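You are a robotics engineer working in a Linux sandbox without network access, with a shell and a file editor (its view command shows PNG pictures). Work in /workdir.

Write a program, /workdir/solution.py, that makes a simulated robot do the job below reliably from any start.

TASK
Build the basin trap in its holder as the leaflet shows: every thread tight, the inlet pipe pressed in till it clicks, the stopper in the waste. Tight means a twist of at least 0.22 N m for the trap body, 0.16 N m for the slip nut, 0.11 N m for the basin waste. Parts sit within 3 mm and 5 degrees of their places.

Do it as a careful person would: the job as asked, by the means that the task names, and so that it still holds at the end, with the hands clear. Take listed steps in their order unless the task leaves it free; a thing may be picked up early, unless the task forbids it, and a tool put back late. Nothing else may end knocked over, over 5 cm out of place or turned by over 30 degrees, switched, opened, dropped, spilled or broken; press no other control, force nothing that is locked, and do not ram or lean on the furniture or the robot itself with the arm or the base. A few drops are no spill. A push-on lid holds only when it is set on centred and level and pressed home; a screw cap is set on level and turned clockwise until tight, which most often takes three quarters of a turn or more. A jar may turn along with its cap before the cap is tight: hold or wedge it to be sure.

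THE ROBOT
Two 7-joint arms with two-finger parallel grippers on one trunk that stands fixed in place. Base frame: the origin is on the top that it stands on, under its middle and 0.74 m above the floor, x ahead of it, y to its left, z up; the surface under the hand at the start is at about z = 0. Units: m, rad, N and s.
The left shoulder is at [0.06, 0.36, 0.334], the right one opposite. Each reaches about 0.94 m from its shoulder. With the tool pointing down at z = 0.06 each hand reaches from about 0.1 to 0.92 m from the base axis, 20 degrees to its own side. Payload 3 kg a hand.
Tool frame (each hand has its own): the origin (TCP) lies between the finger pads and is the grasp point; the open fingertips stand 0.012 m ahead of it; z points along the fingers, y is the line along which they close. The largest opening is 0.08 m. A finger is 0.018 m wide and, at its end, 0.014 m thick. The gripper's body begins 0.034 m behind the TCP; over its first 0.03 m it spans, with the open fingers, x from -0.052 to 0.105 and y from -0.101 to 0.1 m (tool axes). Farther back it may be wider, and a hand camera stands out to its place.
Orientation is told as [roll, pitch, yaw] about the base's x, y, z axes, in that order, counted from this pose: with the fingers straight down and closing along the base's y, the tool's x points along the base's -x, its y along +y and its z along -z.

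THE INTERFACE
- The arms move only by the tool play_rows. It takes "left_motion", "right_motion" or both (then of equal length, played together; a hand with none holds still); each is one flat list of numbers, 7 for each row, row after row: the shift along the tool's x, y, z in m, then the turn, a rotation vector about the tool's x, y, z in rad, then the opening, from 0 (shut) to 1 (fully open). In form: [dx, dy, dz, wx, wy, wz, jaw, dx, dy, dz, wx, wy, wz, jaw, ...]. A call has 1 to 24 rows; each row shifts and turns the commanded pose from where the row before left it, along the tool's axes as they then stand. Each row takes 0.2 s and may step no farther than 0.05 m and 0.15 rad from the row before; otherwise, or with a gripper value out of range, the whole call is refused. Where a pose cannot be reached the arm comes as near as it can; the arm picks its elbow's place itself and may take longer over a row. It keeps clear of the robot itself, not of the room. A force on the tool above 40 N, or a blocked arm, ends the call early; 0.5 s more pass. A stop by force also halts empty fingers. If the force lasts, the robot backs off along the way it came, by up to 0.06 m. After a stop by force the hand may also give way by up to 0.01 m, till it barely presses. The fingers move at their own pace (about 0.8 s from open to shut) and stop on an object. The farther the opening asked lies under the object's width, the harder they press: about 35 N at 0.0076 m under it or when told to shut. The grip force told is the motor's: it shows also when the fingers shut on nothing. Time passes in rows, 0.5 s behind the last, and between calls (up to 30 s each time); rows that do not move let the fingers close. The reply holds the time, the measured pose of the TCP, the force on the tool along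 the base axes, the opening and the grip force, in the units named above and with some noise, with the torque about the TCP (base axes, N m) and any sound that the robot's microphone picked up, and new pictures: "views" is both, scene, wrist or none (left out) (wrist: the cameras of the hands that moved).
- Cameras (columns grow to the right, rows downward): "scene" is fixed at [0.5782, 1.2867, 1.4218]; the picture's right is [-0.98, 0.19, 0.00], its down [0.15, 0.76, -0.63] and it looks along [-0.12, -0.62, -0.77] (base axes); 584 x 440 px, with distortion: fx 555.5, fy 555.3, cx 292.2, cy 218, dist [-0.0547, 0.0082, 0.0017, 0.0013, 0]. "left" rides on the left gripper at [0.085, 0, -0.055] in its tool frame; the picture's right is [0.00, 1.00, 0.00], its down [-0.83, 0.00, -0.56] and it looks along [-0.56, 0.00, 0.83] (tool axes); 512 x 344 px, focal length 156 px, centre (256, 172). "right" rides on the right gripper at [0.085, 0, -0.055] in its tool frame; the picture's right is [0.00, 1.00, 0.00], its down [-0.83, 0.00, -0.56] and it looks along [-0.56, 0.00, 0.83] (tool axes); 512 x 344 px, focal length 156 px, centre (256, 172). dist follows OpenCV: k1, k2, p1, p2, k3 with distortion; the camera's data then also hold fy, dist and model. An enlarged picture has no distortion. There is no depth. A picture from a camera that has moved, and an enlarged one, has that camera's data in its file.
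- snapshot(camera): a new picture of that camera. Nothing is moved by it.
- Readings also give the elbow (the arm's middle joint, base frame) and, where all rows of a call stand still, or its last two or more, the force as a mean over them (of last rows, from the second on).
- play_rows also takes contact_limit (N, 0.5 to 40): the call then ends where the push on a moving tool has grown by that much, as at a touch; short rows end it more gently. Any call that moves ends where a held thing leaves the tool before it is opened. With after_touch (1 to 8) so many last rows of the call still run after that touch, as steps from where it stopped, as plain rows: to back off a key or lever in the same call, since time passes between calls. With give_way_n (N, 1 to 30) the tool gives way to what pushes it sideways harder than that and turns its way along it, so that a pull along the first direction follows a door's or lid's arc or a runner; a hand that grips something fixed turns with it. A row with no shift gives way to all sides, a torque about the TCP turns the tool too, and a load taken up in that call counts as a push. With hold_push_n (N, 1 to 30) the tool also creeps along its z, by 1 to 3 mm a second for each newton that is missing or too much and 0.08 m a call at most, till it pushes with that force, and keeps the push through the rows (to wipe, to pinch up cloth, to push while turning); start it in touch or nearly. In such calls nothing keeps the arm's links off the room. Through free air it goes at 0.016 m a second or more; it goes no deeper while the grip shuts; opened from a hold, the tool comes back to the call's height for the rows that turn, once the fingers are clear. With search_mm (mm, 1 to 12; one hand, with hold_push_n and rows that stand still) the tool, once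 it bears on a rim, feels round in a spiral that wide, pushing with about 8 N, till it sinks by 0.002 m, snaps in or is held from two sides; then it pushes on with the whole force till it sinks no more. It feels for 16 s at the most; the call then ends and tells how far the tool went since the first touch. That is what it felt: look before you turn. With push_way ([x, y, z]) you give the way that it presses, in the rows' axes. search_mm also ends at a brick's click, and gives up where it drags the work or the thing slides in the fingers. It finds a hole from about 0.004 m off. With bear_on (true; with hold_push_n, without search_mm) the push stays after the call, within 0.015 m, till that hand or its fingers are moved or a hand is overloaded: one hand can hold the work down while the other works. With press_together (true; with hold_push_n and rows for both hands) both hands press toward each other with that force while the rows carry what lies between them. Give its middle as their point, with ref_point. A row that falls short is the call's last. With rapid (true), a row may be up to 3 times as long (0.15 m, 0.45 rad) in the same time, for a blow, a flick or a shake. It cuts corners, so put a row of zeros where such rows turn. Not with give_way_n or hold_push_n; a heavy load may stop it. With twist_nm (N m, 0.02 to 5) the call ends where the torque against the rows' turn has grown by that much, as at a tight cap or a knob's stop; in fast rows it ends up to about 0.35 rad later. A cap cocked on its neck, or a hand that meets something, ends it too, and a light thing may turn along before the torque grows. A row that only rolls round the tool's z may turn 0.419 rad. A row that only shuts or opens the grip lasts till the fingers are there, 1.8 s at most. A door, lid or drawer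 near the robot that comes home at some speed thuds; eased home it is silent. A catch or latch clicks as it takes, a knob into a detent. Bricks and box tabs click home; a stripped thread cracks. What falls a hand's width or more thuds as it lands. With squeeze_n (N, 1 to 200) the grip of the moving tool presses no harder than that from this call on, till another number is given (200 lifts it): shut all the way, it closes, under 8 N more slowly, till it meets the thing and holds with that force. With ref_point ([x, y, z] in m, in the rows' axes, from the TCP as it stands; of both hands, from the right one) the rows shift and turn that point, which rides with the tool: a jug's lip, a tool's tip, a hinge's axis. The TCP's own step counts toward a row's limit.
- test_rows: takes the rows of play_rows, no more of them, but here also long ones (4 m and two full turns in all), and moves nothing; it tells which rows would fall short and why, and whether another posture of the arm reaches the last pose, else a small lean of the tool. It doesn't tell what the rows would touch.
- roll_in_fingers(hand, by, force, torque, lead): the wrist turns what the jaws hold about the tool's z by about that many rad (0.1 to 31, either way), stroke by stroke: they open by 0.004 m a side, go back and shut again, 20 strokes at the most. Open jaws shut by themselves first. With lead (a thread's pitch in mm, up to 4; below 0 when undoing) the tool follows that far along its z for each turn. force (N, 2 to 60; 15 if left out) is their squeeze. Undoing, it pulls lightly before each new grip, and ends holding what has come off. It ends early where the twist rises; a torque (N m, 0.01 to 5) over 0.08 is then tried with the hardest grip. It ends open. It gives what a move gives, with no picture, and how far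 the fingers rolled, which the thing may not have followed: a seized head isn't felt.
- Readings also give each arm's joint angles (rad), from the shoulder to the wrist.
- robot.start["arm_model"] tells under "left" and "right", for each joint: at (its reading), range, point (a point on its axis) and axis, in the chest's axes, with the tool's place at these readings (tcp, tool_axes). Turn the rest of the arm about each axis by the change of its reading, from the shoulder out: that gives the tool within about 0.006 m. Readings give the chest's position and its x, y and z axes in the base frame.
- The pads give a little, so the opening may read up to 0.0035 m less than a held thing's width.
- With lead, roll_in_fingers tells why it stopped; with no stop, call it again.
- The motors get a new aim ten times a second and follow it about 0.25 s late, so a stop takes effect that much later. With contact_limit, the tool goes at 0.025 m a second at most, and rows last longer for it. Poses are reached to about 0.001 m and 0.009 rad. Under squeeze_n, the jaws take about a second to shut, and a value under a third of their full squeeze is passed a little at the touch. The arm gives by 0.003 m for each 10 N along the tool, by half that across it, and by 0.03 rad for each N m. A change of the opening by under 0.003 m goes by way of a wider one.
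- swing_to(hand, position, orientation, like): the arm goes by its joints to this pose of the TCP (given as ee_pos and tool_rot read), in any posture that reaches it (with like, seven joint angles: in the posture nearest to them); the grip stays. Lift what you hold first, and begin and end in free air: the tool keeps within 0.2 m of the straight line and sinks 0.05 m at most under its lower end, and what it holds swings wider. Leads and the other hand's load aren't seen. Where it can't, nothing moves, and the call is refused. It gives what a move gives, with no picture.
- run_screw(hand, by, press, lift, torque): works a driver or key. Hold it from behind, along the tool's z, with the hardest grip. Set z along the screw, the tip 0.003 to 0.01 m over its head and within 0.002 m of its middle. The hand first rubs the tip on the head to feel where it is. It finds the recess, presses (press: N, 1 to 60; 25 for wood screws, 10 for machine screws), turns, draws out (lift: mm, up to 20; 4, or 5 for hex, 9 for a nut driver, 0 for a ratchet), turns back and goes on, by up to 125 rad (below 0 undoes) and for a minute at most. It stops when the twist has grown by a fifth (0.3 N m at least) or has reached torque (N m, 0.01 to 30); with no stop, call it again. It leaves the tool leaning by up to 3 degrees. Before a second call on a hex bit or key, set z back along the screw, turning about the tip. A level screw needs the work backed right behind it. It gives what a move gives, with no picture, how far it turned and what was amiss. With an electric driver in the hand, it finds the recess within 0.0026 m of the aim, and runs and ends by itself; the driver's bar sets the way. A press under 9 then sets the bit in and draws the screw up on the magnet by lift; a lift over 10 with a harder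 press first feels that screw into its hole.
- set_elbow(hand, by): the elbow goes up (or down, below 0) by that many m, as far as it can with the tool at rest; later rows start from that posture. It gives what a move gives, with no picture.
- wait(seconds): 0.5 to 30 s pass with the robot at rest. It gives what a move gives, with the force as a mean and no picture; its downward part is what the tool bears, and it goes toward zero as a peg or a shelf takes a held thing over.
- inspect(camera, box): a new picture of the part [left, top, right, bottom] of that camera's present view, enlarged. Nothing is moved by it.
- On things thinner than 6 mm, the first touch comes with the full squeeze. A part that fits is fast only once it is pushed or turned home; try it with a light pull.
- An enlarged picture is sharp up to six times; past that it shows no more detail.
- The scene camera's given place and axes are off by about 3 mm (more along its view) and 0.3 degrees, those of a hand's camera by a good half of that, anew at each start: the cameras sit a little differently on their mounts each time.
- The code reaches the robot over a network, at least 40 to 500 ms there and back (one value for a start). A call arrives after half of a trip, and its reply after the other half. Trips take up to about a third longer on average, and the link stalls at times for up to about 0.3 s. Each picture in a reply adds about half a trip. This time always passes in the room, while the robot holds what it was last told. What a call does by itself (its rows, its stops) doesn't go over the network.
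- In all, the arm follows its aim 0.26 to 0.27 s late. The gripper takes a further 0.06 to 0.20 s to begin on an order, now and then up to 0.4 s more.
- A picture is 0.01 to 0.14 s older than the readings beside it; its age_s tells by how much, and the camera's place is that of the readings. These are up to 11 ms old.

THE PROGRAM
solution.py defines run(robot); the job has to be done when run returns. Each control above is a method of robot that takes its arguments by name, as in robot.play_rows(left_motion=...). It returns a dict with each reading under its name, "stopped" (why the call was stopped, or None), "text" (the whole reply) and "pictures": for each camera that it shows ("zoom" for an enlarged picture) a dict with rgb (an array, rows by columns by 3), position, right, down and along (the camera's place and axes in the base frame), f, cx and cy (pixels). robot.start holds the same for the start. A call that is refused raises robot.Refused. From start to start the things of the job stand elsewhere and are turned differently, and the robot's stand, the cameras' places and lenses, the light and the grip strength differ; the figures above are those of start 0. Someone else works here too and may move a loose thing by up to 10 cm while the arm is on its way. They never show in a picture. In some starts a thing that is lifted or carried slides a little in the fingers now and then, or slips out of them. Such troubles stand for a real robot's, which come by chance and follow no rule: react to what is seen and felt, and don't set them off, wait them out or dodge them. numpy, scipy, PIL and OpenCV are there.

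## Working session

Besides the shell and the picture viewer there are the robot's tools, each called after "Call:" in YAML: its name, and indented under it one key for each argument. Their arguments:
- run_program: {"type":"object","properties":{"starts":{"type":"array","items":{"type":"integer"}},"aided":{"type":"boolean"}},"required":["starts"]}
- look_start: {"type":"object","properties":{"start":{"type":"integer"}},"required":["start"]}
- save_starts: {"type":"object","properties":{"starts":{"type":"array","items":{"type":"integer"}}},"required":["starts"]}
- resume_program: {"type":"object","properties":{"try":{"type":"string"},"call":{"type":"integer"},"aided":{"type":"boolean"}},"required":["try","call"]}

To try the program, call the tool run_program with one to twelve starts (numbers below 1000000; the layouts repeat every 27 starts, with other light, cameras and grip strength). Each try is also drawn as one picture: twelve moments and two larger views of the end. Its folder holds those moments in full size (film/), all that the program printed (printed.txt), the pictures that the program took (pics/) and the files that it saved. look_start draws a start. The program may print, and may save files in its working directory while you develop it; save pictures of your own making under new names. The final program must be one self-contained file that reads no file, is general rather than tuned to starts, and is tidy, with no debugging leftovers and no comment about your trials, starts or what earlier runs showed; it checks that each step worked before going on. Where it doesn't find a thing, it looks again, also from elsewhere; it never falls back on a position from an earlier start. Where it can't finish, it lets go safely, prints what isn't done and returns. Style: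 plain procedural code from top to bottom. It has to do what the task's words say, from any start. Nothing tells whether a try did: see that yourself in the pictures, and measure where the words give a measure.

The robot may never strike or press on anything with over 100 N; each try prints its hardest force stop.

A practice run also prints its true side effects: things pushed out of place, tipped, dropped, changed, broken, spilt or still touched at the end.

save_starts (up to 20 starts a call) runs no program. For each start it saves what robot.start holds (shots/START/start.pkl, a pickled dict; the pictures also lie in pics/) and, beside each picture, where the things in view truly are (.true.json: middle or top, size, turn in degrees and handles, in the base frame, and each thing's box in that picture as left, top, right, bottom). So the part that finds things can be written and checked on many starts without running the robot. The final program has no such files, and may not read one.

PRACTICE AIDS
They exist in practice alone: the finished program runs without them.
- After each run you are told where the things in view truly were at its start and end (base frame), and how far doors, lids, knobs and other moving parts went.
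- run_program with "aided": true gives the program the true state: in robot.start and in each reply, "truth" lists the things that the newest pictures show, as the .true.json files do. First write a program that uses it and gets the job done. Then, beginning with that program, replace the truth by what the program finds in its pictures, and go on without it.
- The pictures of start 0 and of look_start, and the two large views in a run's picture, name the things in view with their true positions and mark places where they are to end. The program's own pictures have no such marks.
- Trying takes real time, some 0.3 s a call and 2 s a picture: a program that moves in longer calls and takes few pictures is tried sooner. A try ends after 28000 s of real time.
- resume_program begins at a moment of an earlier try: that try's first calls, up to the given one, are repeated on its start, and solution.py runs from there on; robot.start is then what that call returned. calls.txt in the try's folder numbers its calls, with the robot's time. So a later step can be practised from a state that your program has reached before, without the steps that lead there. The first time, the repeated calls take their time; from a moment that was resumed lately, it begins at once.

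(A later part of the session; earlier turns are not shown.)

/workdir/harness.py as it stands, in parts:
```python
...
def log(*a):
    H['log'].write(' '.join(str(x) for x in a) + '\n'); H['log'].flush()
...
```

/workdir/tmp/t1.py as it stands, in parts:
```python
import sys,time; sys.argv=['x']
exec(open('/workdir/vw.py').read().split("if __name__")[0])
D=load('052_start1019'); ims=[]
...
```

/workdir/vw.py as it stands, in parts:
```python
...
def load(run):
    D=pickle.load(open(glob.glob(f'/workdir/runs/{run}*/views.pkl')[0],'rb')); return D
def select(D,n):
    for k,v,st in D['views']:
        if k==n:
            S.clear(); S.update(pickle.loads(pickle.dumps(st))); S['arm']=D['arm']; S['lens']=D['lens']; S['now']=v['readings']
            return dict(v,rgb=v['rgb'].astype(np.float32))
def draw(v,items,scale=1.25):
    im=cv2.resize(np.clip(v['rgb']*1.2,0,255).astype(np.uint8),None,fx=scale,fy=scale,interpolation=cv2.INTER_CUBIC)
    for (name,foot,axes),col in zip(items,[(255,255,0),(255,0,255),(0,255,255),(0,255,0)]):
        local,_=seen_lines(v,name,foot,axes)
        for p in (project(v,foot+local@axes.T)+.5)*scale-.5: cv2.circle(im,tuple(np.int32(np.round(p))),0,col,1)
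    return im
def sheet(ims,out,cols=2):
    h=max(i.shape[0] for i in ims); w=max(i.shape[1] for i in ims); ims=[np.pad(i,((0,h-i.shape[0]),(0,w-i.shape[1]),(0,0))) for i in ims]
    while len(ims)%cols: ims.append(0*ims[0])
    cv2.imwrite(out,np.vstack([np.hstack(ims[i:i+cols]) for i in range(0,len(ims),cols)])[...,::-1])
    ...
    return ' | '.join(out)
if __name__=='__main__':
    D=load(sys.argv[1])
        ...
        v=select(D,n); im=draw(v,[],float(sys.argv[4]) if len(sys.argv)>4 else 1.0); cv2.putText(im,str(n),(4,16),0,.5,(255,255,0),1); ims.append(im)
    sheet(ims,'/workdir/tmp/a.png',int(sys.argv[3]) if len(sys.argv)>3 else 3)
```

```bash
cd /workdir; grep -hE 'TRUE [0-9]|   tipped|== throw' runs/053_start*/log.txt | cut -c1-130; awk '$1>=185 && $1<=225 || f; {f=($1>=185 && $1<225)}' runs/053_start0/log.txt | cut -c1-170 | head -70
```

```text
== throw trap cup 0.35711672130187133 0.005117484438071676
   tipped trap cup q=0.68 mid [0.3457 0.1485 0.0435] tilt 21
   TRUE 97 trap cup 0.0197 tilt 21 {'centre': [0.346, 0.148, 0.044], 'tilt': 24}
== throw hair catcher 0.20097200390848996 0.0023447215728537875
   TRUE 174 hair catcher -0.0011 tilt 0 {'centre': [0.346, 0.148, 0.049], 'tilt': 0}
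== throw trap cup 0.43672644702224195 0.007831771507576066
   TRUE 70 trap cup 0.0157 tilt 17 {'centre': [0.343, -0.05, 0.043], 'tilt': 17}
   TRUE 75 trap cup 0.0155 tilt 17 {'centre': [0.343, -0.05, 0.043], 'tilt': 17}
   tipped trap cup q=0.85 mid [ 0.3364 -0.0484  0.0433] tilt 63
   TRUE 86 trap cup 0.0476 tilt 63 {'centre': [0.336, -0.049, 0.043], 'tilt': 63}
== throw hair catcher 0.052902372739541376 0.003734849015083167
   tipped hair catcher q=0.88 mid [ 0.3502 -0.0503  0.0782] tilt 142
   TRUE 194 hair catcher 0.0871 tilt 142 {'centre': [0.349, -0.05, 0.077], 'tilt': 40}
== throw dip pipe 0.011629747679879676 0.005312942738879425
   tipped dip pipe q=0.76 mid [ 0.3371 -0.049   0.09  ] tilt 171
   TRUE 522 dip pipe 0.1078 tilt 171 {'centre': [0.291, -0.551, 0.018], 'tilt': 88}
== throw slip nut 0.3301255085015973 0.003778322981567831
   tipped slip nut q=0.72 mid [ 0.341  -0.0491  0.142 ] tilt 17
   TRUE 673 slip nut 0.0166 tilt 16 {'centre': [0.341, -0.047, 0.14], 'tilt': 15}
   tipped slip nut q=0.64 mid [ 0.3416 -0.047   0.1397] tilt 16
   TRUE 678 slip nut 0.0167 tilt 16 {'centre': [0.341, -0.047, 0.14], 'tilt': 15}
== throw inlet pipe -0.008310579276498897 0.0020100079528214184
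   tipped inlet pipe q=0.88 mid [ 0.3376 -0.0465  0.1637] tilt 14
   TRUE 749 inlet pipe 0.012 tilt 14 {'centre': [0.337, -0.046, 0.163], 'tilt': 14}
   tipped inlet pipe q=0.88 mid [ 0.3376 -0.0466  0.1637] tilt 14
   TRUE 753 inlet pipe 0.0121 tilt 14 {'centre': [0.337, -0.046, 0.163], 'tilt': 14}
== throw basin waste 0.130249403770885 0.0035853702847563756
   tipped basin waste q=0.55 mid [ 0.3356 -0.0541  0.1901] tilt 53
   TRUE 861 basin waste 0.0291 tilt 53 {'centre': [0.337, -0.051, 0.194], 'tilt': 53}
== throw waste stopper 0.3173787500546362 0.004908769034720116
   tipped waste stopper q=0.69 mid [ 0.3414 -0.0543  0.22  ] tilt 1
   TRUE 1029 waste stopper 0.0013 tilt 0 {'centre': [0.34, -0.05, 0.215], 'tilt': 0}
== throw trap cup -0.17950219288746588 0.003994504565076307
   tipped trap cup q=0.79 mid [0.3068 0.1171 0.0426] tilt 58
   TRUE 63 trap cup 0.0432 tilt 58 {'centre': [0.306, 0.117, 0.043], 'tilt': 58}
== throw hair catcher 0.007094230455130602 0.0031203197863809338
   tipped hair catcher q=0.78 mid [0.3222 0.1161 0.0687] tilt 47
   TRUE 131 hair catcher 0.042 tilt 47 {'centre': [0.319, 0.116, 0.077], 'tilt': 37}
== throw trap body -0.1366427423523894 0.005239230799646196
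   tipped trap body q=0.65 mid [0.2992 0.1044 0.106 ] tilt 35
   TRUE 233 trap body 0.0384 tilt 35 {'centre': [0.291, 0.101, 0.096], 'tilt': 20}
== throw dip pipe -0.11274286747738915 0.002932612834588361
   TRUE 323 dip pipe -0.0009 tilt 0 {'centre': [0.312, 0.112, 0.095], 'tilt': 0}
== throw slip nut 0.3324898735842994 0.005771699432082572
   tipped slip nut q=0.53 mid [0.3131 0.1044 0.1502] tilt 38
   TRUE 390 slip nut 0.0377 tilt 38 {'centre': [0.298, 0.226, 0.012], 'tilt': 180}
== throw trap cup 0.5981641035524308 0.004458353434813557
   tipped trap cup q=0.70 mid [0.3247 0.052  0.0338] tilt 153
   TRUE 65 trap cup 0.0602 tilt 153 {'centre': [0.343, 0.065, 0.048], 'tilt': 0}
== throw hair catcher -0.11719702196871924 0.003990466673860754
   TRUE 176 hair catcher -0.0014 tilt 0 {'centre': [0.339, 0.05, 0.049], 'tilt': 0}
== throw trap body -0.011175156443992208 0.004700703639377681
   TRUE 235 trap body 0.0051 tilt 0 {'centre': [0.344, 0.037, 0.096], 'tilt': 0}
   tipped trap body q=0.68 mid [0.3442 0.0574 0.1078] tilt 34
   TRUE 239 trap body 0.0058 tilt 0 {'centre': [0.344, 0.037, 0.096], 'tilt': 0}
== throw dip pipe -0.0941650935885034 0.005086517112650186
   tipped dip pipe q=0.84 mid [0.3413 0.0516 0.0867] tilt 176
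   TRUE 291 dip pipe 0.1034 tilt 176 {'centre': [0.252, 0.101, 0.018], 'tilt': 88}
== throw slip nut -0.29543146975250234 0.0044963166181991795
   tipped slip nut q=0.83 mid [0.3444 0.051  0.1406] tilt 19
   TRUE 459 slip nut 0.019 tilt 19 {'centre': [0.344, 0.051, 0.14], 'tilt': 19}
   tipped slip nut q=0.80 mid [0.344  0.0513 0.1404] tilt 19
   TRUE 463 slip nut 0.0188 tilt 19 {'centre': [0.344, 0.051, 0.14], 'tilt': 19}
== throw inlet pipe -0.11842116984542335 0.005108169386930759
   tipped inlet pipe q=0.49 mid [0.3491 0.0571 0.1563] tilt 161
   TRUE 575 inlet pipe None tilt 0 {'centre': [0.077, -0.133, 0.02], 'tilt': 69}
   tipped inlet pipe q=0.49 mid [0.3505 0.0468 0.1631] tilt 147
   TRUE 577 inlet pipe None tilt 0 {'centre': [0.077, -0.133, 0.02], 'tilt': 69}
== throw basin waste -0.4995952150689381 0.0061936972769973155
   tipped basin waste q=0.61 mid [0.3393 0.0494 0.1889] tilt 54
   TRUE 695 basin waste 0.0286 tilt 54 {'centre': [0.341, 0.046, 0.194], 'tilt': 56}
== throw waste stopper 0.5983628618348047 0.007838678137900214
   tipped waste stopper q=0.88 mid [0.3444 0.0499 0.2139] tilt 156
   TRUE 837 waste stopper 0.0336 tilt 156 {'centre': [0.342, 0.05, 0.221], 'tilt': 22}
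== throw trap cup 0.2585601686504325 0.008500982495104364
   tipped trap cup q=0.92 mid [0.3344 0.0483 0.0443] tilt 45
   TRUE 77 trap cup 0.0367 tilt 45 {'centre': [0.335, 0.048, 0.044], 'tilt': 45}
== throw hair catcher -0.19238462985518287 0.003847863489802513
   tipped hair catcher q=0.78 mid [0.3319 0.0581 0.0742] tilt 49
   TRUE 154 hair catcher 0.0486 tilt 49 {'centre': [0.333, 0.058, 0.078], 'tilt': 46}
== throw trap body -0.008335679577134726 0.003688177130579839
   TRUE 275 trap body 0.0057 tilt 0 {'centre': [0.342, 0.037, 0.096], 'tilt': 0}
   tipped trap body q=0.69 mid [0.3403 0.051  0.0969] tilt 0
   TRUE 279 trap body 0.0055 tilt 1 {'centre': [0.342, 0.037, 0.096], 'tilt': 0}
== throw dip pipe -0.12876211689654207 0.0023330205690819798
   tipped dip pipe q=0.67 mid [0.3307 0.0449 0.1659] tilt 20
   TRUE 380 dip pipe 0.0815 tilt 20 {'centre': [0.329, 0.055, 0.17], 'tilt': 15}
== throw slip nut 0.43545247639742635 0.003524789706872012
   TRUE 505 slip nut 0.0183 tilt 17 {'centre': [0.338, 0.047, 0.14], 'tilt': 17}
   tipped slip nut q=0.73 mid [0.338  0.0497 0.1419] tilt 18
   TRUE 510 slip nut 0.0183 tilt 17 {'centre': [0.338, 0.047, 0.14], 'tilt': 17}
== throw inlet pipe -0.1613158022084933 0.005199713383280523
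   tipped inlet pipe q=0.58 mid [0.3348 0.0592 0.1539] tilt 163
   TRUE 589 inlet pipe 0.0495 tilt 163 {'centre': [0.543, 0.667, 0.02], 'tilt': 69}
== throw basin waste 0.04264605347746786 0.0027227364340097412
   tipped basin waste q=0.68 mid [0.34   0.0491 0.1943] tilt 3
   TRUE 746 basin waste 0.0039 tilt 2 {'centre': [0.34, 0.05, 0.197], 'tilt': 0}
   tipped basin waste q=0.74 mid [0.3404 0.0503 0.1971] tilt 2
   TRUE 750 basin waste 0.0058 tilt 1 {'centre': [0.34, 0.05, 0.197], 'tilt': 0}
   tipped basin waste q=0.68 mid [0.339  0.047  0.1932] tilt 9
   TRUE 759 basin waste 0.0062 tilt 1 {'centre': [0.34, 0.05, 0.197], 'tilt': 0}
   tipped basin waste q=0.72 mid [0.3402 0.0505 0.1975] tilt 2
   TRUE 764 basin waste 0.006 tilt 1 {'centre': [0.34, 0.05, 0.197], 'tilt': 0}
   tipped basin waste q=0.73 mid [0.3401 0.0504 0.1972] tilt 2
   TRUE 772 basin waste 0.0053 tilt 1 {'centre': [0.34, 0.05, 0.197], 'tilt': 0}
   tipped basin waste q=0.74 mid [0.3402 0.0507 0.1975] tilt 2
   TRUE 777 basin waste 0.0062 tilt 1 {'centre': [0.34, 0.05, 0.197], 'tilt': 0}
   tipped basin waste q=0.73 mid [0.3402 0.0506 0.1975] tilt 2
   TRUE 786 basin waste 0.0058 tilt 1 {'centre': [0.34, 0.05, 0.197], 'tilt': 0}
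   tipped basin waste q=0.64 mid [0.3401 0.0493 0.1948] tilt 2
   TRUE 790 basin waste 0.0059 tilt 1 {'centre': [0.34, 0.05, 0.197], 'tilt': 0}
   tipped basin waste q=0.71 mid [0.3401 0.0506 0.1975] tilt 2
   TRUE 799 basin waste 0.0063 tilt 1 {'centre': [0.34, 0.05, 0.197], 'tilt': 0}
   tipped basin waste q=0.72 mid [0.34   0.0505 0.1973] tilt 2
   TRUE 804 basin waste 0.0056 tilt 1 {'centre': [0.34, 0.05, 0.197], 'tilt': 0}
== throw trap cup 0.3561049145934442 0.008526094470512141
   TRUE 62 trap cup 0.0002 tilt 1 {'centre': [0.34, 0.15, 0.036], 'tilt': 0}
== throw trap body 0.10309468987221507 0.005298700778993834
   tipped trap body q=0.61 mid [0.3522 0.1391 0.112 ] tilt 18
   TRUE 178 trap body 0.0218 tilt 17 {'centre': [0.347, 0.124, 0.094], 'tilt': 19}
   tipped trap body q=0.52 mid [0.3452 0.1433 0.1046] tilt 21
   TRUE 183 trap body 0.0113 tilt 1 {'centre': [0.347, 0.124, 0.094], 'tilt': 19}
== throw dip pipe 0.15042178384516636 0.0015721890592877085
   tipped dip pipe q=0.91 mid [0.3512 0.159  0.1798] tilt 20
   TRUE 254 dip pipe 0.0952 tilt 20 {'centre': [0.35, 0.158, 0.171], 'tilt': 16}
   tipped dip pipe q=0.90 mid [0.3513 0.1589 0.1785] tilt 19
   TRUE 259 dip pipe 0.0932 tilt 19 {'centre': [0.35, 0.158, 0.171], 'tilt': 16}
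== throw slip nut -0.0514438101209167 0.0035889406211467613
   tipped slip nut q=0.83 mid [0.3422 0.1463 0.1404] tilt 16
   TRUE 339 slip nut 0.0178 tilt 16 {'centre': [0.342, 0.147, 0.14], 'tilt': 17}
   tipped slip nut q=0.84 mid [0.3422 0.1466 0.1406] tilt 17
   TRUE 344 slip nut 0.018 tilt 17 {'centre': [0.342, 0.147, 0.14], 'tilt': 17}
== throw inlet pipe 0.14902333733894713 0.0032491382895829483
   TRUE 402 inlet pipe 0.0008 tilt 0 {'centre': [0.34, 0.15, 0.159], 'tilt': 0}
   TRUE 406 inlet pipe 0.0011 tilt 1 {'centre': [0.34, 0.15, 0.159], 'tilt': 0}
== throw basin waste -0.4104112447186 0.006238044989847141
   tipped basin waste q=0.72 mid [0.3408 0.15   0.1969] tilt 1
   TRUE 470 basin waste 0.0056 tilt 1 {'centre': [0.34, 0.15, 0.197], 'tilt': 0}
   TRUE 474 basin waste 0.006 tilt 0 {'centre': [0.34, 0.15, 0.197], 'tilt': 0}
   TRUE 483 basin waste 0.0054 tilt 0 {'centre': [0.341, 0.15, 0.197], 'tilt': 0}
   TRUE 488 basin waste 0.0054 tilt 0 {'centre': [0.341, 0.15, 0.197], 'tilt': 0}
   TRUE 496 basin waste 0.0058 tilt 1 {'centre': [0.34, 0.15, 0.197], 'tilt': 0}
   tipped basin waste q=0.76 mid [0.3405 0.1498 0.1972] tilt 1
   TRUE 500 basin waste 0.0056 tilt 0 {'centre': [0.34, 0.15, 0.197], 'tilt': 0}
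   TRUE 509 basin waste 0.0061 tilt 0 {'centre': [0.34, 0.149, 0.197], 'tilt': 0}
   TRUE 513 basin waste 0.0057 tilt 0 {'centre': [0.34, 0.149, 0.197], 'tilt': 0}
   TRUE 521 basin waste 0.0059 tilt 1 {'centre': [0.34, 0.149, 0.197], 'tilt': 0}
   TRUE 526 basin waste 0.0058 tilt 0 {'centre': [0.34, 0.149, 0.197], 'tilt': 0}
185 t=298.9 play_rows l {'contact_limit': 6} x1 d=[ 0.6  1.  13.2] w=0.00 jaw=0.069 -> [0.4483 0.4771 0.0363] op=0.0696 F=[0.1, 0.0, -0.4]   
186 t=300.0 play_rows l {'contact_limit': 6} x1 d=[1.  0.3 7.8] w=0.00 jaw=0.069 -> [0.4485 0.4793 0.0276] op=0.0696 F=[-0.1, -0.2, 0.2]   
187 t=304.5 play_rows l {'squeeze_n': 10} x2 d=[0. 0. 0.] w=0.00 jaw=0.000 -> [0.4485 0.4795 0.0286] op=0.0273 F=[-0.5, -0.6, 1.1]   
188 t=305.9 play_rows l  x2 d=[ -2.5  -0.5 -53.6] w=0.00 jaw=0.000 -> [0.4502 0.4788 0.0819] op=0.0273 F=[0.1, 0.8, 0.2]   
== put_on left cup seal
189 t=308.1 swing_to l   -> [0.4386 0.2491 0.2012] op=0.0268 F=[-0.3, 0.4, -0.1]   
190 t=309.7 swing_to l   -> [0.3482 0.1488 0.117 ] op=0.0268 F=[0.3, 1.0, -0.2]   
191 t=311.0 wait l {'seconds': 0.5}  -> [0.3483 0.1488 0.1167] op=0.0274 F=[0.0, 0.3, -0.2]   
192 t=-1.0 inspect l {'box': [183, 158, 322, 252]}  pic#35   
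   fit cup seal q=0.84 foot [0.3472 0.1479 0.1069] moved [ 0.1 -0.1  0.8] tilt=0.016 err_mm=[ 0.2 -0.1  1.9] 
193 t=312.8 play_rows l {'contact_limit': 4} x1 d=[-0.8 -2.1  7.6] w=-0.00 jaw=0.000 -> [0.3459 0.1487 0.1093] op=0.0275 F=[0.6, -0.3, 0.4]   
194 t=314.7 play_rows l {'contact_limit': 4} x1 d=[ 1.  -0.5 13.2] w=-0.00 jaw=0.000 -> [0.3464 0.1491 0.0958] op=0.0357 F=[0.3, -0.2, 0.2]   
195 t=316.4 play_rows l {'contact_limit': 4} x1 d=[ 0.4 -0.6  6.7] w=0.01 jaw=0.000 -> [0.3466 0.1509 0.089 ] op=0.0397 F=[-0.3, -0.5, 0.1]   
196 t=317.6 play_rows l  x2 d=[-0.6  0.3 -0.1] w=0.00 jaw=0.000 -> [0.3475 0.1506 0.09  ] op=0.0400 F=[0.4, -0.4, -0.7]   
197 t=318.9 play_rows l  x2 d=[-0.9 -0.2  0.5] w=0.00 jaw=0.000 -> [0.3478 0.1506 0.0891] op=0.0400 F=[-0.6, -0.2, -0.2]   
198 t=320.1 play_rows l  x2 d=[-1.  -0.3 -0. ] w=0.00 jaw=0.000 -> [0.3446 0.1503 0.0888] op=0.0400 F=[-0.4, 0.4, -0.3]   
199 t=321.5 play_rows SLIP cup seal [0.3455, 0.1493, 0.0908] None
PRINT Trying again: the cup seal slipped from the fingers
200 t=327.5 play_rows l  x2 d=[0. 0. 0.] w=0.00 jaw=0.069 -> [0.3455 0.1494 0.0908] op=0.0333 F=[0.1, 0.5, -0.2]   
201 t=328.6 play_rows l  x1 d=[  0.2  -0.1 -25.1] w=0.00 jaw=0.069 -> [0.3451 0.1519 0.1153] op=0.0333 F=[0.2, 0.7, -0.2]   
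== secure left cup seal
202 t=329.6 play_rows l  x1 d=[ 0.  -0.  -0.6] w=0.00 jaw=0.069 -> [0.3452 0.152  0.1153] op=0.0333 F=[-0.7, -0.5, 1.1]   
203 t=330.8 play_rows l  x1 d=[-1.2  4.1 -0.6] w=0.00 jaw=0.069 -> [0.3471 0.1462 0.1163] op=0.0333 F=[-0.8, -0.7, 0.0]   
204 t=-1.0 inspect l {'box': [183, 134, 318, 225]}  pic#36   
   ring [0.866 0.5   0.   ] 0.7
205 t=334.7 play_rows l {'squeeze_n': 10} x2 d=[0. 0. 0.] w=0.00 jaw=0.000 -> [0.3472 0.1463 0.1161] op=0.0009 F=[-0.1, 0.1, 0.5]   
206 t=336.4 swing_to l   -> [0.4337 0.1258 0.228 ] op=0.0009 F=[-1.0, 0.2, 0.3]   
207 t=337.9 swing_to l   -> [0.374  0.1633 0.1155] op=0.0009 F=[-0.5, -0.2, 0.5]   
208 t=339.3 wait l {'seconds': 0.5}  -> [0.3743 0.1633 0.1157] op=0.0009 F=[-0.7, -0.6, -0.4]   
209 t=340.5 play_rows l  x2 d=[-51.   -0.1   0. ] w=0.00 jaw=0.000 -> [0.3293 0.1387 0.1157] op=0.0009 F=[-0.4, -0.1, -0.1]   
210 t=342.2 play_rows l {'contact_limit': 3} x1 d=[-0.1  0.  20.8] w=0.00 jaw=0.000 -> [0.3293 0.1388 0.0953] op=0.0009 F=[0.2, 0.5, 0.5]   
211 t=345.8 play_rows l {'contact_limit': 5} x13 d=[51.   0.1 -0. ] w=0.00 jaw=0.000 -> [0.3731 0.1633 0.0946] op=0.0009 F=[-0.1, 0.6, -0.5]   
212 t=346.8 play_rows l {'contact_limit': 3} x1 d=[1.1 0.1 4.6] w=0.00 jaw=0.000 -> [0.3744 0.164  0.0912] op=0.0009 F=[0.7, 0.9, 0.0]   
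213 t=348.2 play_rows l {'contact_limit': 3} x1 d=[-0.4  0.1  8.2] w=0.00 jaw=0.000 -> [0.3729 0.1643 0.0864] op=0.0009 F=[0.6, 0.6, 1.3] STOP stopped in row 1 (left hand
214 t=350.2 play_rows l {'hold_push_n': 2} x6 d=[0. 0. 0.] w=0.00 jaw=0.000 -> [0.3737 0.164  0.0865] op=0.0009 F=[0.8, -0.7, 0.5]   
215 t=353.1 play_rows l {'hold_push_n': 2} x10 d=[ 7. -0.  0.] w=0.00 jaw=0.000 -> [0.3793 0.1673 0.0862] op=0.0009 F=[0.5, -0.1, 2.4]   
216 t=354.1 play_rows l  x1 d=[ -0.1  -0.1 -29.7] w=0.00 jaw=0.000 -> [0.3788 0.1672 0.114 ] op=0.0009 F=[0.3, -0.5, 0.1]   
217 t=360.2 play_rows l  x2 d=[0. 0. 0.] w=0.00 jaw=0.060 -> [0.3789 0.167  0.114 ] op=0.0332 F=[-0.6, -0.1, 0.4]   
218 t=361.2 play_rows l  x1 d=[ 0.   0.  -1.9] w=0.00 jaw=0.060 -> [0.3789 0.1673 0.1165] op=0.0332 F=[-0.5, 0.4, 0.6]   
219 t=362.5 play_rows l  x2 d=[-36.9   0.8   0.5] w=-0.00 jaw=0.060 -> [0.3472 0.1499 0.1175] op=0.0332 F=[-0.4, 0.1, 0.1]   
220 t=-1.0 inspect l {'box': [187, 135, 322, 226]}  pic#37   
   ring [0.9659 0.2588 0.    ] 0.7
221 t=366.4 play_rows l {'squeeze_n': 10} x2 d=[0. 0. 0.] w=0.00 jaw=0.000 -> [0.3476 0.1498 0.1174] op=0.0011 F=[-0.2, -0.2, 0.9]   
222 t=368.0 swing_to l   -> [0.4625 0.193  0.1605] op=0.0011 F=[-0.2, 0.3, -0.3]   
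223 t=369.5 swing_to l   -> [0.3768 0.1557 0.1159] op=0.0011 F=[-0.1, 0.6, 0.0]   
224 t=370.8 wait l {'seconds': 0.5}  -> [0.3772 0.1558 0.1159] op=0.0011 F=[-0.4, -0.6, -0.3]   
225 t=372.1 play_rows l  x2 d=[-51.   -0.1  -0.3] w=0.00 jaw=0.000 -> [0.3282 0.1413 0.116 ] op=0.0011 F=[-0.5, 0.0, 0.4]   
```

```bash
cd /workdir; cat > lg.sh <<'E'
#!/bin/bash
# lg.sh RUN from to [width]
awk -v a=$2 -v b=$3 '/^[0-9]+ /{n=$1} n>=a && n<=b' /workdir/runs/$1/log.txt | grep -v '^   yaws' | sed 's/STOP stopped in row/STOP/; s/play_rows/pr/; s/contact_limit/cl/' | cut -c1-${4:-150}
E
chmod +x lg.sh; cat > vr.py <<'E'
# vr.py RUN from to [cols] [scale]: close-ups between two calls
import sys; A=sys.argv[:]; sys.argv=['x']
exec(open('/workdir/vw.py').read().split("if __name__")[0])
D=load(A[1]); ims=[]
for n in [k for k,_,_ in D['views'] if int(A[2])<=k<=int(A[3])][:24]:
    im=draw(select(D,n),[],float(A[5]) if len(A)>5 else 0.6); cv2.putText(im,str(n),(4,16),0,.5,(255,255,0),1); ims.append(im)
sheet(ims,'/workdir/tmp/a.png',int(A[4]) if len(A)>4 else 4)
E
python3 vr.py 053_start0 180 300
```

```text
(no output)
```

View /workdir/tmp/a.png

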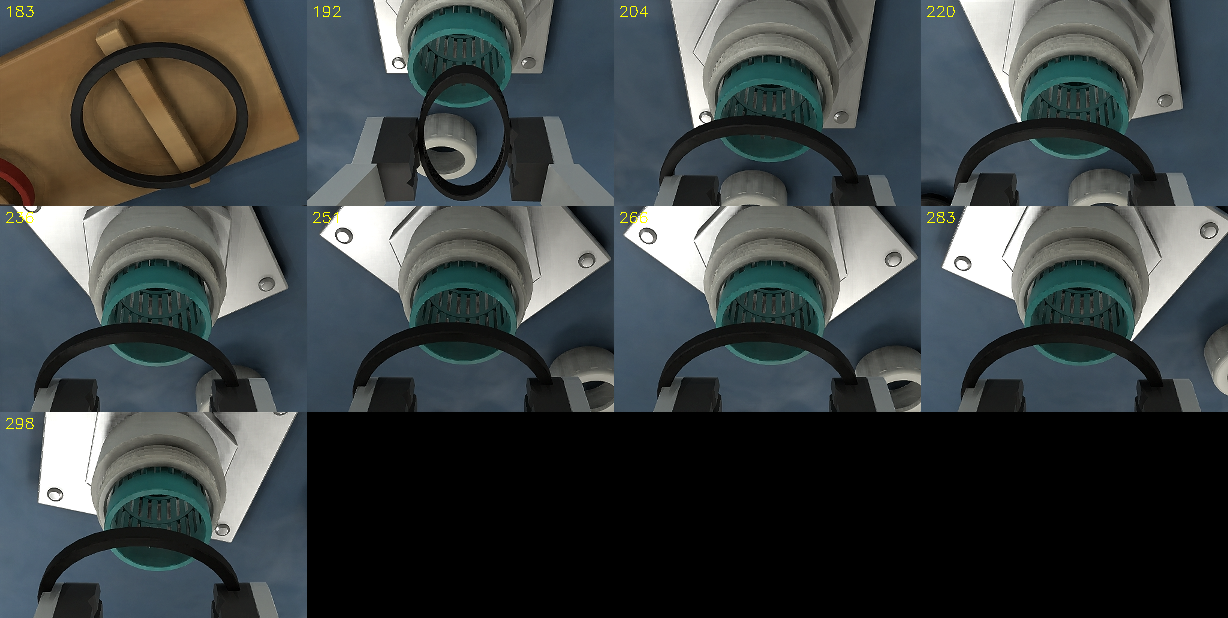

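```bash
cd /workdir; ./lg.sh 053_start2 388 530 175 | grep -vE 'swing_to|wait|inspect|snapshot' | sed "s/'size.*'tilt'/tilt/" | head -90; python3 vr.py 053_start2 385 510 6 0.5
```

```text
388 t=684.0 pr r  x3 d=[10.9 -1.   3.2] w=-0.00 jaw=0.080 -> [0.3117 0.112  0.2102] op=0.0797 F=[0.2, -0.5, 0.0]   
PRINT Trying again: thrown slip nut
389 t=685.1 pr r  x2 d=[0. 0. 0.] w=0.00 jaw=0.080 -> [0.3118 0.1121 0.2102] op=0.0797 F=[-0.3, 0.6, 0.4]   
== secure right slip nut
   fit slip nut q=0.36 foot [0.3114 0.1152 0.114 ] moved [ 0.4  0.1 -0.1] tilt=0.009 err_mm=[  13.4 -110.8  114. ] 
   tipped slip nut q=0.53 mid [0.3131 0.1044 0.1502] tilt 38
   on_trap slip nut 0.03770130501379304
   TRUE 390 slip nut 0.0377 tilt 38 {'centre': [0.298, 0.226, 0.012], 'tilt': 180}
393 t=701.1 pr r  x2 d=[0. 0. 0.] w=0.00 jaw=0.080 -> [0.3136 0.1046 0.2139] op=0.0797 F=[0.2, 0.3, 0.8]   
394 t=703.2 pr r {'cl': 3} x2 d=[-0.3  0.5 31.3] w=-0.00 jaw=0.080 -> [0.3148 0.1069 0.1816] op=0.0797 F=[1.3, -0.2, -0.3]   
395 t=704.4 pr r {'cl': 3} x1 d=[ 2.3  1.  12. ] w=-0.00 jaw=0.080 -> [0.3126 0.1044 0.1693] op=0.0797 F=[0.1, -0.5, -0.5]   
396 t=705.5 pr r {'cl': 3} x1 d=[-0.7 -0.4  6.7] w=0.01 jaw=0.080 -> [0.3132 0.1052 0.1622] op=0.0797 F=[0.4, 0.0, 0.1]   
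397 t=708.9 pr r {'squeeze_n': 25} x2 d=[0. 0. 0.] w=0.00 jaw=0.000 -> [0.3132 0.1053 0.1624] op=0.0001 F=[-0.5, -0.2, -0.9]   
PRINT Trying again: the slip nut is not on the trap
398 t=710.7 pr r  x2 d=[0. 0. 0.] w=0.00 jaw=0.074 -> [0.3132 0.1053 0.1624] op=0.0738 F=[-0.6, -0.7, -0.2]   
399 t=711.9 pr r  x2 d=[ -0.    0.1 -51.4] w=0.00 jaw=0.074 -> [0.3139 0.1034 0.2163] op=0.0738 F=[-0.2, 0.6, 0.4]   
   fallen slip nut q=0.90 mid [0.2987 0.2275 0.0117] axis [-0.02  0.01 -1.  ] TRUE {'centre': [0.298, 0.226, 0.012], tilt: 180, 'fo
   grasp slip nut right cost=23.95 angles [ 0.     -0.3    -1.2618] q [ 0.78  0.95  0.55  1.58 -0.73  1.09 -3.38]
412 t=736.8 pr r  x2 d=[0. 0. 0.] w=0.00 jaw=0.080 -> [0.2961 0.2353 0.0736] op=0.0798 F=[0.1, 0.2, 0.0]   
   fallen slip nut q=0.88 mid [0.2982 0.2267 0.0114] axis [ 0. -0. -1.] TRUE {'centre': [0.298, 0.226, 0.012], tilt: 180, 'foot_top
414 t=740.1 pr r {'cl': 6} x2 d=[ 5.3 -0.8 36.5] w=-0.00 jaw=0.080 -> [0.2959 0.2293 0.0369] op=0.0798 F=[-0.1, -0.1, 0.9]   
415 t=741.4 pr r {'cl': 6} x1 d=[ 1.9  1.4 12.6] w=0.00 jaw=0.080 -> [0.2976 0.2282 0.0234] op=0.0798 F=[-0.5, -0.2, -0.9]   
416 t=742.3 pr r {'cl': 6} x1 d=[0.4 0.  6.1] w=0.00 jaw=0.080 -> [0.2989 0.2263 0.0189] op=0.0798 F=[0.2, 0.4, -0.9]   
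417 t=745.0 pr r {'squeeze_n': 25} x2 d=[0. 0. 0.] w=0.00 jaw=0.000 -> [0.2988 0.2265 0.0187] op=0.0493 F=[0.0, -0.1, 0.2]   
418 t=746.4 pr r  x3 d=[-10.1  -0.8 -64.4] w=0.00 jaw=0.000 -> [0.2966 0.2379 0.0853] op=0.0493 F=[-0.5, 0.0, -0.6]   
   fit slip nut q=0.69 foot [0.2972 0.2379 0.0899] moved [ 1.2 -0.2 -0.1] tilt=0.015 err_mm=[ 0.2  0.9 22.9] 
   setdown [0.4257 0.2299 0.0294] tilt=1.82 cost=4.10 angles [ 0.0021  1.0141 -1.0525]
   fit slip nut q=0.73 foot [0.4263 0.2297 0.0989] moved [ 0.3 -0.3 -0.5] tilt=0.970 err_mm=[  6.3 -10.3  30.9] 
426 t=761.7 pr r {'cl': 6} x2 d=[-38.4  -0.4  24.3] w=-0.00 jaw=0.000 -> [0.4223 0.2335 0.0533] op=0.0493 F=[0.3, -0.4, -0.2]   
427 t=763.1 pr r {'cl': 6} x1 d=[-11.4   0.5   7.1] w=-0.00 jaw=0.000 -> [0.4229 0.234  0.0398] op=0.0493 F=[-0.3, -0.8, -0.9]   
428 t=764.2 pr r {'cl': 6} x1 d=[-5.9 -0.3  3.6] w=0.00 jaw=0.000 -> [0.4233 0.2332 0.0323] op=0.0493 F=[-0.6, -0.2, 0.2]   
429 t=766.2 pr r {'hold_push_n': 2} x6 d=[0. 0. 0.] w=0.00 jaw=0.000 -> [0.4236 0.2333 0.0293] op=0.0493 F=[-0.4, -0.7, 2.7]   
430 t=767.8 pr r  x2 d=[0. 0. 0.] w=0.00 jaw=0.080 -> [0.4233 0.2337 0.028 ] op=0.0799 F=[0.2, 0.3, -0.7]   
431 t=769.2 pr r  x3 d=[ 59.8   0.  -36.9] w=0.00 jaw=0.080 -> [0.4238 0.2331 0.0973] op=0.0799 F=[-0.4, -0.7, -0.5]   
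   grasp slip nut left cost=7.24 angles [ 0.      0.     -1.0527] q [ 0.32  0.31 -0.    2.74 -0.    0.08 -0.74]
442 t=791.9 pr l  x2 d=[0. 0. 0.] w=0.00 jaw=0.080 -> [0.4191 0.2424 0.1042] op=0.0799 F=[0.2, -0.1, 0.1]   
   fallen slip nut q=0.92 mid [0.427  0.2339 0.0251] axis [-0.51  0.86  0.01] TRUE {'centre': [0.428, 0.234, 0.025], tilt: 90, 'foo
   grasp slip nut left cost=5.79 angles [ 0.      0.     -1.0397] q [ 0.33  0.33 -0.    2.72 -0.    0.09 -0.71]
446 t=797.0 pr l  x2 d=[0. 0. 0.] w=0.00 jaw=0.080 -> [0.4254 0.2366 0.1001] op=0.0799 F=[1.1, -0.5, -0.9]   
   fallen slip nut q=0.93 mid [0.427  0.2339 0.0252] axis [-0.51  0.86  0.01] TRUE {'centre': [0.428, 0.234, 0.025], tilt: 90, 'foo
448 t=800.9 pr l {'cl': 6} x2 d=[-0.1  0.2 54.9] w=-0.00 jaw=0.080 -> [0.4263 0.2355 0.0434] op=0.0799 F=[1.0, 0.2, 1.0]   
449 t=802.1 pr l {'cl': 6} x1 d=[ 1.3 -0.2 11.2] w=0.00 jaw=0.080 -> [0.425  0.2369 0.0325] op=0.0799 F=[0.5, 0.2, 0.1]   
450 t=803.2 pr l {'cl': 6} x1 d=[-0.6  0.2  7.3] w=-0.00 jaw=0.080 -> [0.4254 0.2368 0.0257] op=0.0799 F=[-0.3, 0.2, 0.4]   
451 t=806.1 pr l {'squeeze_n': 25} x2 d=[0. 0. 0.] w=0.00 jaw=0.000 -> [0.4252 0.2368 0.0256] op=0.0482 F=[-0.5, -0.2, 0.1]   
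452 t=807.5 pr l  x3 d=[ -0.4  -0.2 -84.6] w=0.00 jaw=0.000 -> [0.426  0.2375 0.1107] op=0.0482 F=[0.1, -0.4, 0.6]   
   fit slip nut q=0.71 foot [0.4336 0.2237 0.1097] moved [-0.3 -0.5 -0.3] tilt=1.000 err_mm=[  5.6 -10.3  30.7] 
   setdown [0.4415 0.2382 0.014 ] tilt=0.60 cost=1.78 angles [-0.      0.9518 -0.2618]
   fit slip nut q=0.70 foot [0.4418 0.238  0.0837] moved [ 0.5  0.2 -0.2] tilt=0.573 err_mm=[ 6.8 -2.  17.7] 
458 t=816.6 pr l {'cl': 6} x2 d=[-37.1   0.2  26.8] w=-0.00 jaw=0.000 -> [0.4333 0.2404 0.0508] op=0.0482 F=[-1.2, 0.6, 0.3]   
459 t=817.9 pr l {'cl': 6} x1 d=[-9.9  0.2  7.3] w=-0.00 jaw=0.000 -> [0.4325 0.2412 0.0396] op=0.0482 F=[0.6, 0.3, 0.7]   
460 t=819.0 pr l {'cl': 6} x1 d=[-7.1 -0.4  4. ] w=0.01 jaw=0.000 -> [0.4338 0.2413 0.0317] op=0.0482 F=[0.1, 0.5, 0.1]   
461 t=821.0 pr l {'hold_push_n': 2} x6 d=[0. 0. 0.] w=0.00 jaw=0.000 -> [0.4337 0.2415 0.0282] op=0.0482 F=[-0.4, 1.0, -0.3]   
462 t=822.5 pr l  x2 d=[0. 0. 0.] w=0.00 jaw=0.080 -> [0.4337 0.2415 0.0283] op=0.0799 F=[-0.2, -0.2, -0.4]   
463 t=823.9 pr l  x3 d=[ 55.8   0.3 -40.4] w=0.00 jaw=0.080 -> [0.4336 0.2409 0.0954] op=0.0799 F=[0.8, 0.1, 0.2]   
   grasp slip nut left cost=0.96 angles [0. 0. 0.] q [ 0.31  0.38 -0.    2.66 -0.    0.09  0.31]
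468 t=831.7 pr l  x2 d=[0. 0. 0.] w=0.00 jaw=0.074 -> [0.442  0.2391 0.0738] op=0.0742 F=[0.4, 0.6, 0.9]   
   fallen slip nut q=0.89 mid [0.4399 0.243  0.0121] axis [-0. -0.  1.] TRUE {'centre': [0.441, 0.243, 0.012], tilt: 0, 'foot_top_z
   fit slip nut q=0.80 foot [0.4399 0.243  0.    ] moved [ 0.1 -0.   0. ] tilt=0.000 err_mm=[-1.1  0.   0. ] 
470 t=834.9 pr l {'cl': 6} x2 d=[ 2.   3.9 38.8] w=0.00 jaw=0.074 -> [0.4398 0.2452 0.0367] op=0.0742 F=[0.0, 0.0, 0.1]   
471 t=836.3 pr l {'cl': 6} x1 d=[-0.  -2.1 14.7] w=0.00 jaw=0.074 -> [0.439  0.2419 0.0219] op=0.0742 F=[-0.7, 0.0, 0.2]   
472 t=837.3 pr l {'cl': 6} x1 d=[-0.9  1.1  6.9] w=-0.01 jaw=0.074 -> [0.4416 0.2425 0.0143] op=0.0742 F=[0.0, 0.5, 0.2]   
473 t=839.3 pr l {'squeeze_n': 25} x2 d=[0. 0. 0.] w=0.00 jaw=0.000 -> [0.4415 0.2425 0.0142] op=0.0492 F=[-0.2, 0.0, 0.2]   
474 t=840.7 pr l  x3 d=[  2.1   0.1 -69.6] w=0.00 jaw=0.000 -> [0.4385 0.2435 0.0849] op=0.0492 F=[0.3, 0.4, -0.5]   
== put_on left slip nut
   fit slip nut q=0.63 foot [0.3103 0.1135 0.1719] moved [-1.  -0.7  0.4] tilt=0.010 err_mm=[-0.7  0.5  0.9] 
   fit dip pipe q=0.81 foot [0.3116 0.1134 0.0396] moved [-0.6  0.6  0. ] tilt=0.004 err_mm=[-0.4 -0.6 -0.4] 
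479 t=847.7 pr l {'cl': 6} x1 d=[-0.1  1.1 13.3] w=0.00 jaw=0.000 -> [0.3124 0.1109 0.1726] op=0.0492 F=[0.2, -1.2, -0.4]   
480 t=848.7 pr l {'cl': 6} x1 d=[2.  0.4 7.2] w=0.00 jaw=0.000 -> [0.3128 0.1128 0.1649] op=0.0492 F=[-0.1, 0.7, 1.0]   
481 t=850.5 pr l {'cl': 5} x5 d=[-0.2  0.  23.7] w=0.00 jaw=0.000 -> [0.3117 0.1141 0.1415] op=0.0492 F=[1.1, -0.1, -0.4]   
482 t=852.5 pr l {'hold_push_n': 4} x6 d=[0. 0. 0.] w=0.00 jaw=0.000 -> [0.312  0.1139 0.1387] op=0.0492 F=[-0.6, -1.2, 3.6]   
== secure left slip nut
483 t=859.6 roll_in_fingers l {'by': 1.5, 'force': 25, 'torque': 0.23, 'lead': 2.4}  -> [0.3119 0.1135 0.1364] op=0.0748 F=[0.0, -0.2, -0.6]   rolled 1.501
   TEXT fingers rolled: 1.501 | strokes: 2
484 t=862.2 pr l  x9 d=[ 0.3 -0.2  0. ] w=-1.20 jaw=0.075 -> [0.3112 0.1141 0.137 ] op=0.0748 F=[0.2, 0.6, 0.5]   
485 t=894.9 roll_in_fingers l {'by': 8.247, 'force': 25, 'torque': 0.23, 'lead': 2.4}  -> [0.3113 0.1132 0.1332] op=0.0749 F=[-0.2, -0.2, -0.7]   rolled 8.238
   TEXT fingers rolled: 8.238 | strokes: 4
486 t=898.7 pr l  x15 d=[ 0.8 -0.2  0. ] w=-1.97 jaw=0.075 -> [0.3124 0.1138 0.1344] op=0.0749 F=[0.0, 0.6, 0.5]   
487 t=938.8 roll_in_fingers l {'by': 8.247, 'force': 25, 'torque': 0.23, 'lead': 2.4}  -> [0.3112 0.1131 0.131 ] op=0.0750 F=[-0.1, -0.2, -2.8] STOP the twist at the wrist ros
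   TEXT fingers rolled: 5.934 | strokes: 5 | stopped: the twist at the wrist rose to the torque asked for
488 t=939.8 pr l  x1 d=[0.8 0.8 0. ] w=0.00 jaw=0.075 -> [0.3118 0.1137 0.1315] op=0.0750 F=[-1.1, -0.2, -1.7]   
489 t=941.5 pr l  x2 d=[0. 0. 0.] w=0.00 jaw=0.074 -> [0.3117 0.1135 0.131 ] op=0.0742 F=[-0.9, -0.2, 0.3]   
490 t=942.7 pr l  x2 d=[  0.3  -0.1 -58.6] w=0.00 jaw=0.074 -> [0.3105 0.1153 0.1914] op=0.0742 F=[0.3, 0.4, 1.2]   
   fit slip nut q=0.09 foot [0.3121 0.1169 0.1261] moved [ 0.   0.1 -0. ] tilt=0.005 err_mm=[145.1  -8.1 135.1] 
   on_trap slip nut None
492 t=946.6 pr l  x7 d=[0. 0. 0.] w=-0.90 jaw=0.074 -> [0.3116 0.1144 0.1907] op=0.0742 F=[0.6, -0.9, 0.2]   
   fit slip nut q=0.10 foot [0.3119 0.1137 0.1204] moved [-0.1 -0.1  0.3] tilt=0.005 err_mm=[162.9 -29.3 126.4] 
   on_trap slip nut None
PRINT Trying again: the slip nut is not on the trap
494 t=949.4 pr l  x2 d=[0. 0. 0.] w=0.00 jaw=0.074 -> [0.3116 0.1143 0.1907] op=0.0742 F=[0.7, 0.5, 0.8]   
   fallen slip nut q=0.36 mid [0.2079 0.1525 0.0243] axis [ 1.    0.02 -0.02] TRUE {'centre': [0.149, 0.143, 0.025], tilt: 95, 'fo
```

View /workdir/tmp/a.png

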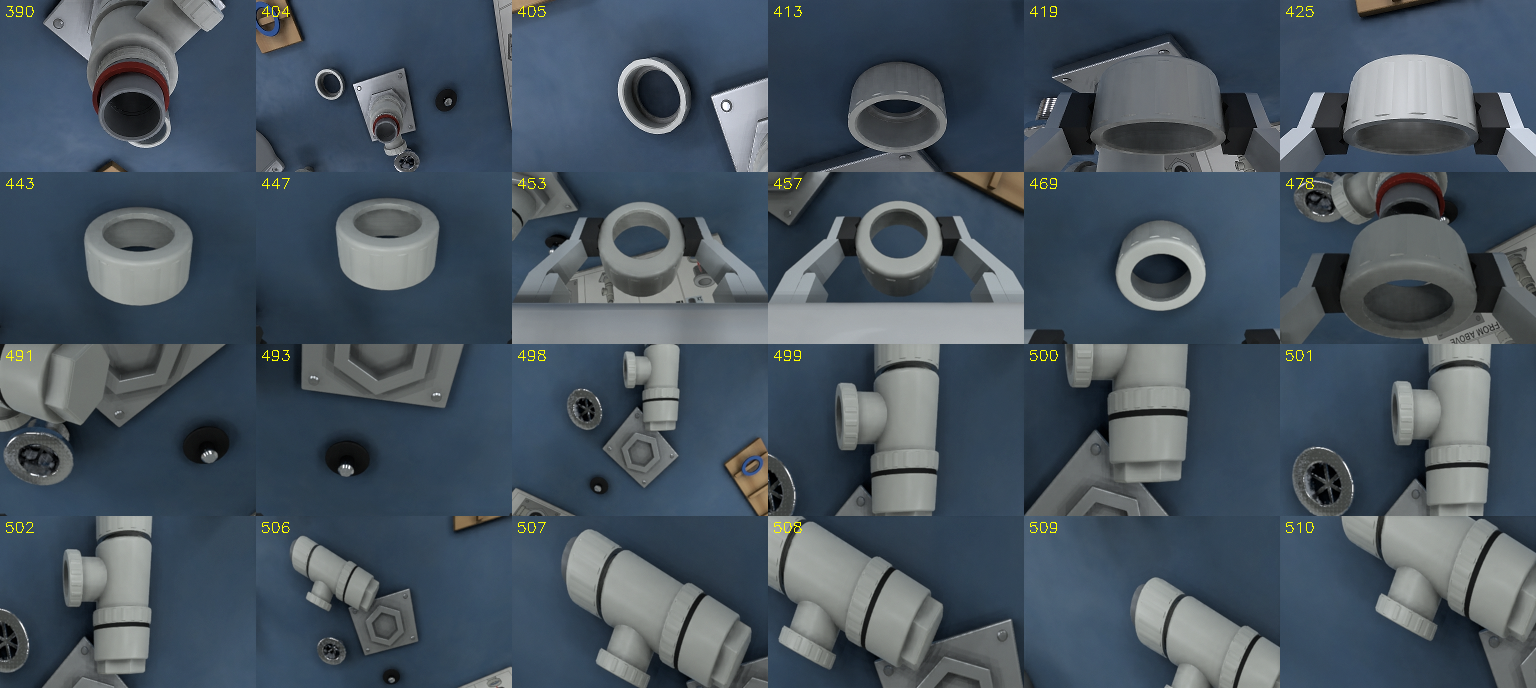

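```bash
cd /workdir; ./lg.sh 053_start2 485 493 420 | grep -E '^48|^49' | cut -c1-20,60-; grep -h "torque': 0.23" runs/05[123]*/log.txt | grep STOP | sed 's/.*->//' | cut -c1-60,110-; grep yaws runs/053_start2/log.txt | uniq | head -12; grep -n "" runs/053_start2/calls.txt | sed -n 486,492p | cut -c1-200; ls runs/053_start2/film
```

```text
485 t=894.9 roll_in_orque': 0.23, 'lead': 2.4}  -> [0.3113 0.1132 0.1332] op=0.0749 F=[-0.2, -0.2, -0.7]   rolled 8.238
486 t=898.7 pr l  x1-> [0.3124 0.1138 0.1344] op=0.0749 F=[0.0, 0.6, 0.5]   
487 t=938.8 roll_in_orque': 0.23, 'lead': 2.4}  -> [0.3112 0.1131 0.131 ] op=0.0750 F=[-0.1, -0.2, -2.8] STOP the twist at the wrist rose to the torque asked for  rolled 5.934
488 t=939.8 pr l  x1.3118 0.1137 0.1315] op=0.0750 F=[-1.1, -0.2, -1.7]   
489 t=941.5 pr l  x217 0.1135 0.131 ] op=0.0742 F=[-0.9, -0.2, 0.3]   
490 t=942.7 pr l  x2 -> [0.3105 0.1153 0.1914] op=0.0742 F=[0.3, 0.4, 1.2]   
491 t=-1.0 inspect l  
492 t=946.6 pr l  x7116 0.1144 0.1907] op=0.0742 F=[0.6, -0.9, 0.2]   
493 t=-1.0 inspect l  
 [0.3468 0.1484 0.1333] op=0.0744 F=[1.0, -0.1, 0.1] STOP th  rolled 6.283
 [0.3478 0.1493 0.1344] op=0.0747 F=[0.8, 0.0, -0.1] STOP th  rolled 7.121
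 [0.3401 0.0501 0.1302] op=0.0747 F=[0.4, 0.3, 0.0] STOP the rolled 7.924
 [0.3467 0.148  0.1296] op=0.0747 F=[0.7, 0.1, -0.5] STOP th  rolled 5.393
 [0.3397 0.0499 0.1313] op=0.0733 F=[-0.2, 0.6, -0.1] STOP tr  rolled 5.917
 [0.276  0.0778 0.132 ] op=0.0735 F=[-0.2, -0.7, -0.8] STOP or  rolled 5.812
 [0.3465 0.1483 0.1305] op=0.0745 F=[0.4, -0.8, -0.2] STOP tr  rolled 5.934
 [0.2757 0.078  0.1318] op=0.0746 F=[0.0, -0.5, -0.9] STOP tr  rolled 5.812
 [0.34   0.0496 0.133 ] op=0.0752 F=[-0.3, 0.1, 0.2] STOP th  rolled 7.557
 [0.3403 0.0503 0.1319] op=0.0725 F=[0.7, 0.1, -0.4] STOP th  rolled 6.074
 [0.276  0.0779 0.1318] op=0.0744 F=[0.2, 0.0, 0.3] STOP the rolled 5.829
 [0.3468 0.1488 0.1318] op=0.0746 F=[0.4, -0.2, -0.4] STOP tr  rolled 5.829
 [0.2895 0.0003 0.1339] op=0.0730 F=[0.1, 0.2, -0.5] STOP th  rolled 5.76
 [0.3401 0.0494 0.1331] op=0.0745 F=[0.1, 0.5, -0.3] STOP th  rolled 5.76
 [0.276  0.0772 0.1346] op=0.0747 F=[0.2, 0.2, 0.7] STOP the rolled 7.069
 [0.3396 0.0496 0.1339] op=0.0751 F=[0.2, -0.7, 0.0] STOP th  rolled 7.557
 [0.2753 0.0782 0.1313] op=0.0751 F=[-0.5, -0.7, -0.3] STOP or  rolled 5.934
 [0.3463 0.149  0.1318] op=0.0753 F=[0.0, -0.5, -0.8] STOP tr  rolled 5.271
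 [ 0.3402 -0.0497  0.1305] op=0.0731 F=[0.1, -0.2, 0.0] STOPfor  rolled 5.76
 [ 0.34   -0.0498  0.1303] op=0.0735 F=[-0.9, 0.8, 0.2] STOPfor  rolled 7.522
 [0.3112 0.1131 0.131 ] op=0.0750 F=[-0.1, -0.2, -2.8] STOP or  rolled 5.934
 [0.3404 0.0497 0.1318] op=0.0753 F=[0.5, 0.1, -0.1] STOP th  rolled 5.829
 [0.3399 0.0497 0.133 ] op=0.0740 F=[0.1, -0.1, -0.7] STOP tr  rolled 5.76
 [0.34   0.1501 0.134 ] op=0.0725 F=[0.2, 0.3, -0.9] STOP th  rolled 5.393
   yaws {'cup': -15.0, 'body': -115.0, 'nut': -109.0, 'pipe': -18.0, 'waste': 123.0}
   yaws {'cup': -15.0, 'body': -132.0, 'nut': -109.0, 'pipe': -18.0, 'waste': 123.0}
   yaws {'cup': -15.0, 'body': -132.0, 'nut': 26.0, 'pipe': -18.0, 'waste': 123.0}
   yaws {'cup': -15.0, 'body': -132.0, 'nut': 15.0, 'pipe': -18.0, 'waste': 123.0}
   yaws {'cup': -15.0, 'body': -132.0, 'nut': 29.0, 'pipe': -18.0, 'waste': 123.0}
   yaws {'cup': -15.0, 'body': -132.0, 'nut': 30.0, 'pipe': -18.0, 'waste': 123.0}
   yaws {'cup': -15.0, 'body': -132.0, 'nut': 31.0, 'pipe': -18.0, 'waste': 123.0}
   yaws {'cup': -15.0, 'body': -132.0, 'nut': 87.0, 'pipe': -18.0, 'waste': 123.0}
   yaws {'cup': -15.0, 'body': -132.0, 'nut': 95.0, 'pipe': -18.0, 'waste': 123.0}
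   yaws {'cup': -15.0, 'body': -132.0, 'nut': 20.0, 'pipe': -18.0, 'waste': 123.0}
   yaws {'cup': 106.0, 'body': -95.0, 'nut': -87.0, 'pipe': -18.0, 'waste': 123.0}
   yaws {'cup': 96.0, 'body': -90.0, 'nut': -87.0, 'pipe': -18.0, 'waste': 123.0}
486:486 898.7 s play_rows
487:487 938.8 s roll_in_fingers
488:488 939.8 s play_rows
489:489 941.5 s play_rows
490:490 942.7 s play_rows
491:491 942.9 s inspect
492:492 946.6 s play_rows
00_0s.png
01_36s.png
02_83s.png
03_134s.png
04_213s.png
05_297s.png
06_457s.png
07_670s.png
08_829s.png
09_993s.png
10_1224s.png
11_1418s.png
```

```bash
cd /workdir; python3 vw.py 053_start2 390,478,491,493 2 1.3
```

```text
(no output)
```

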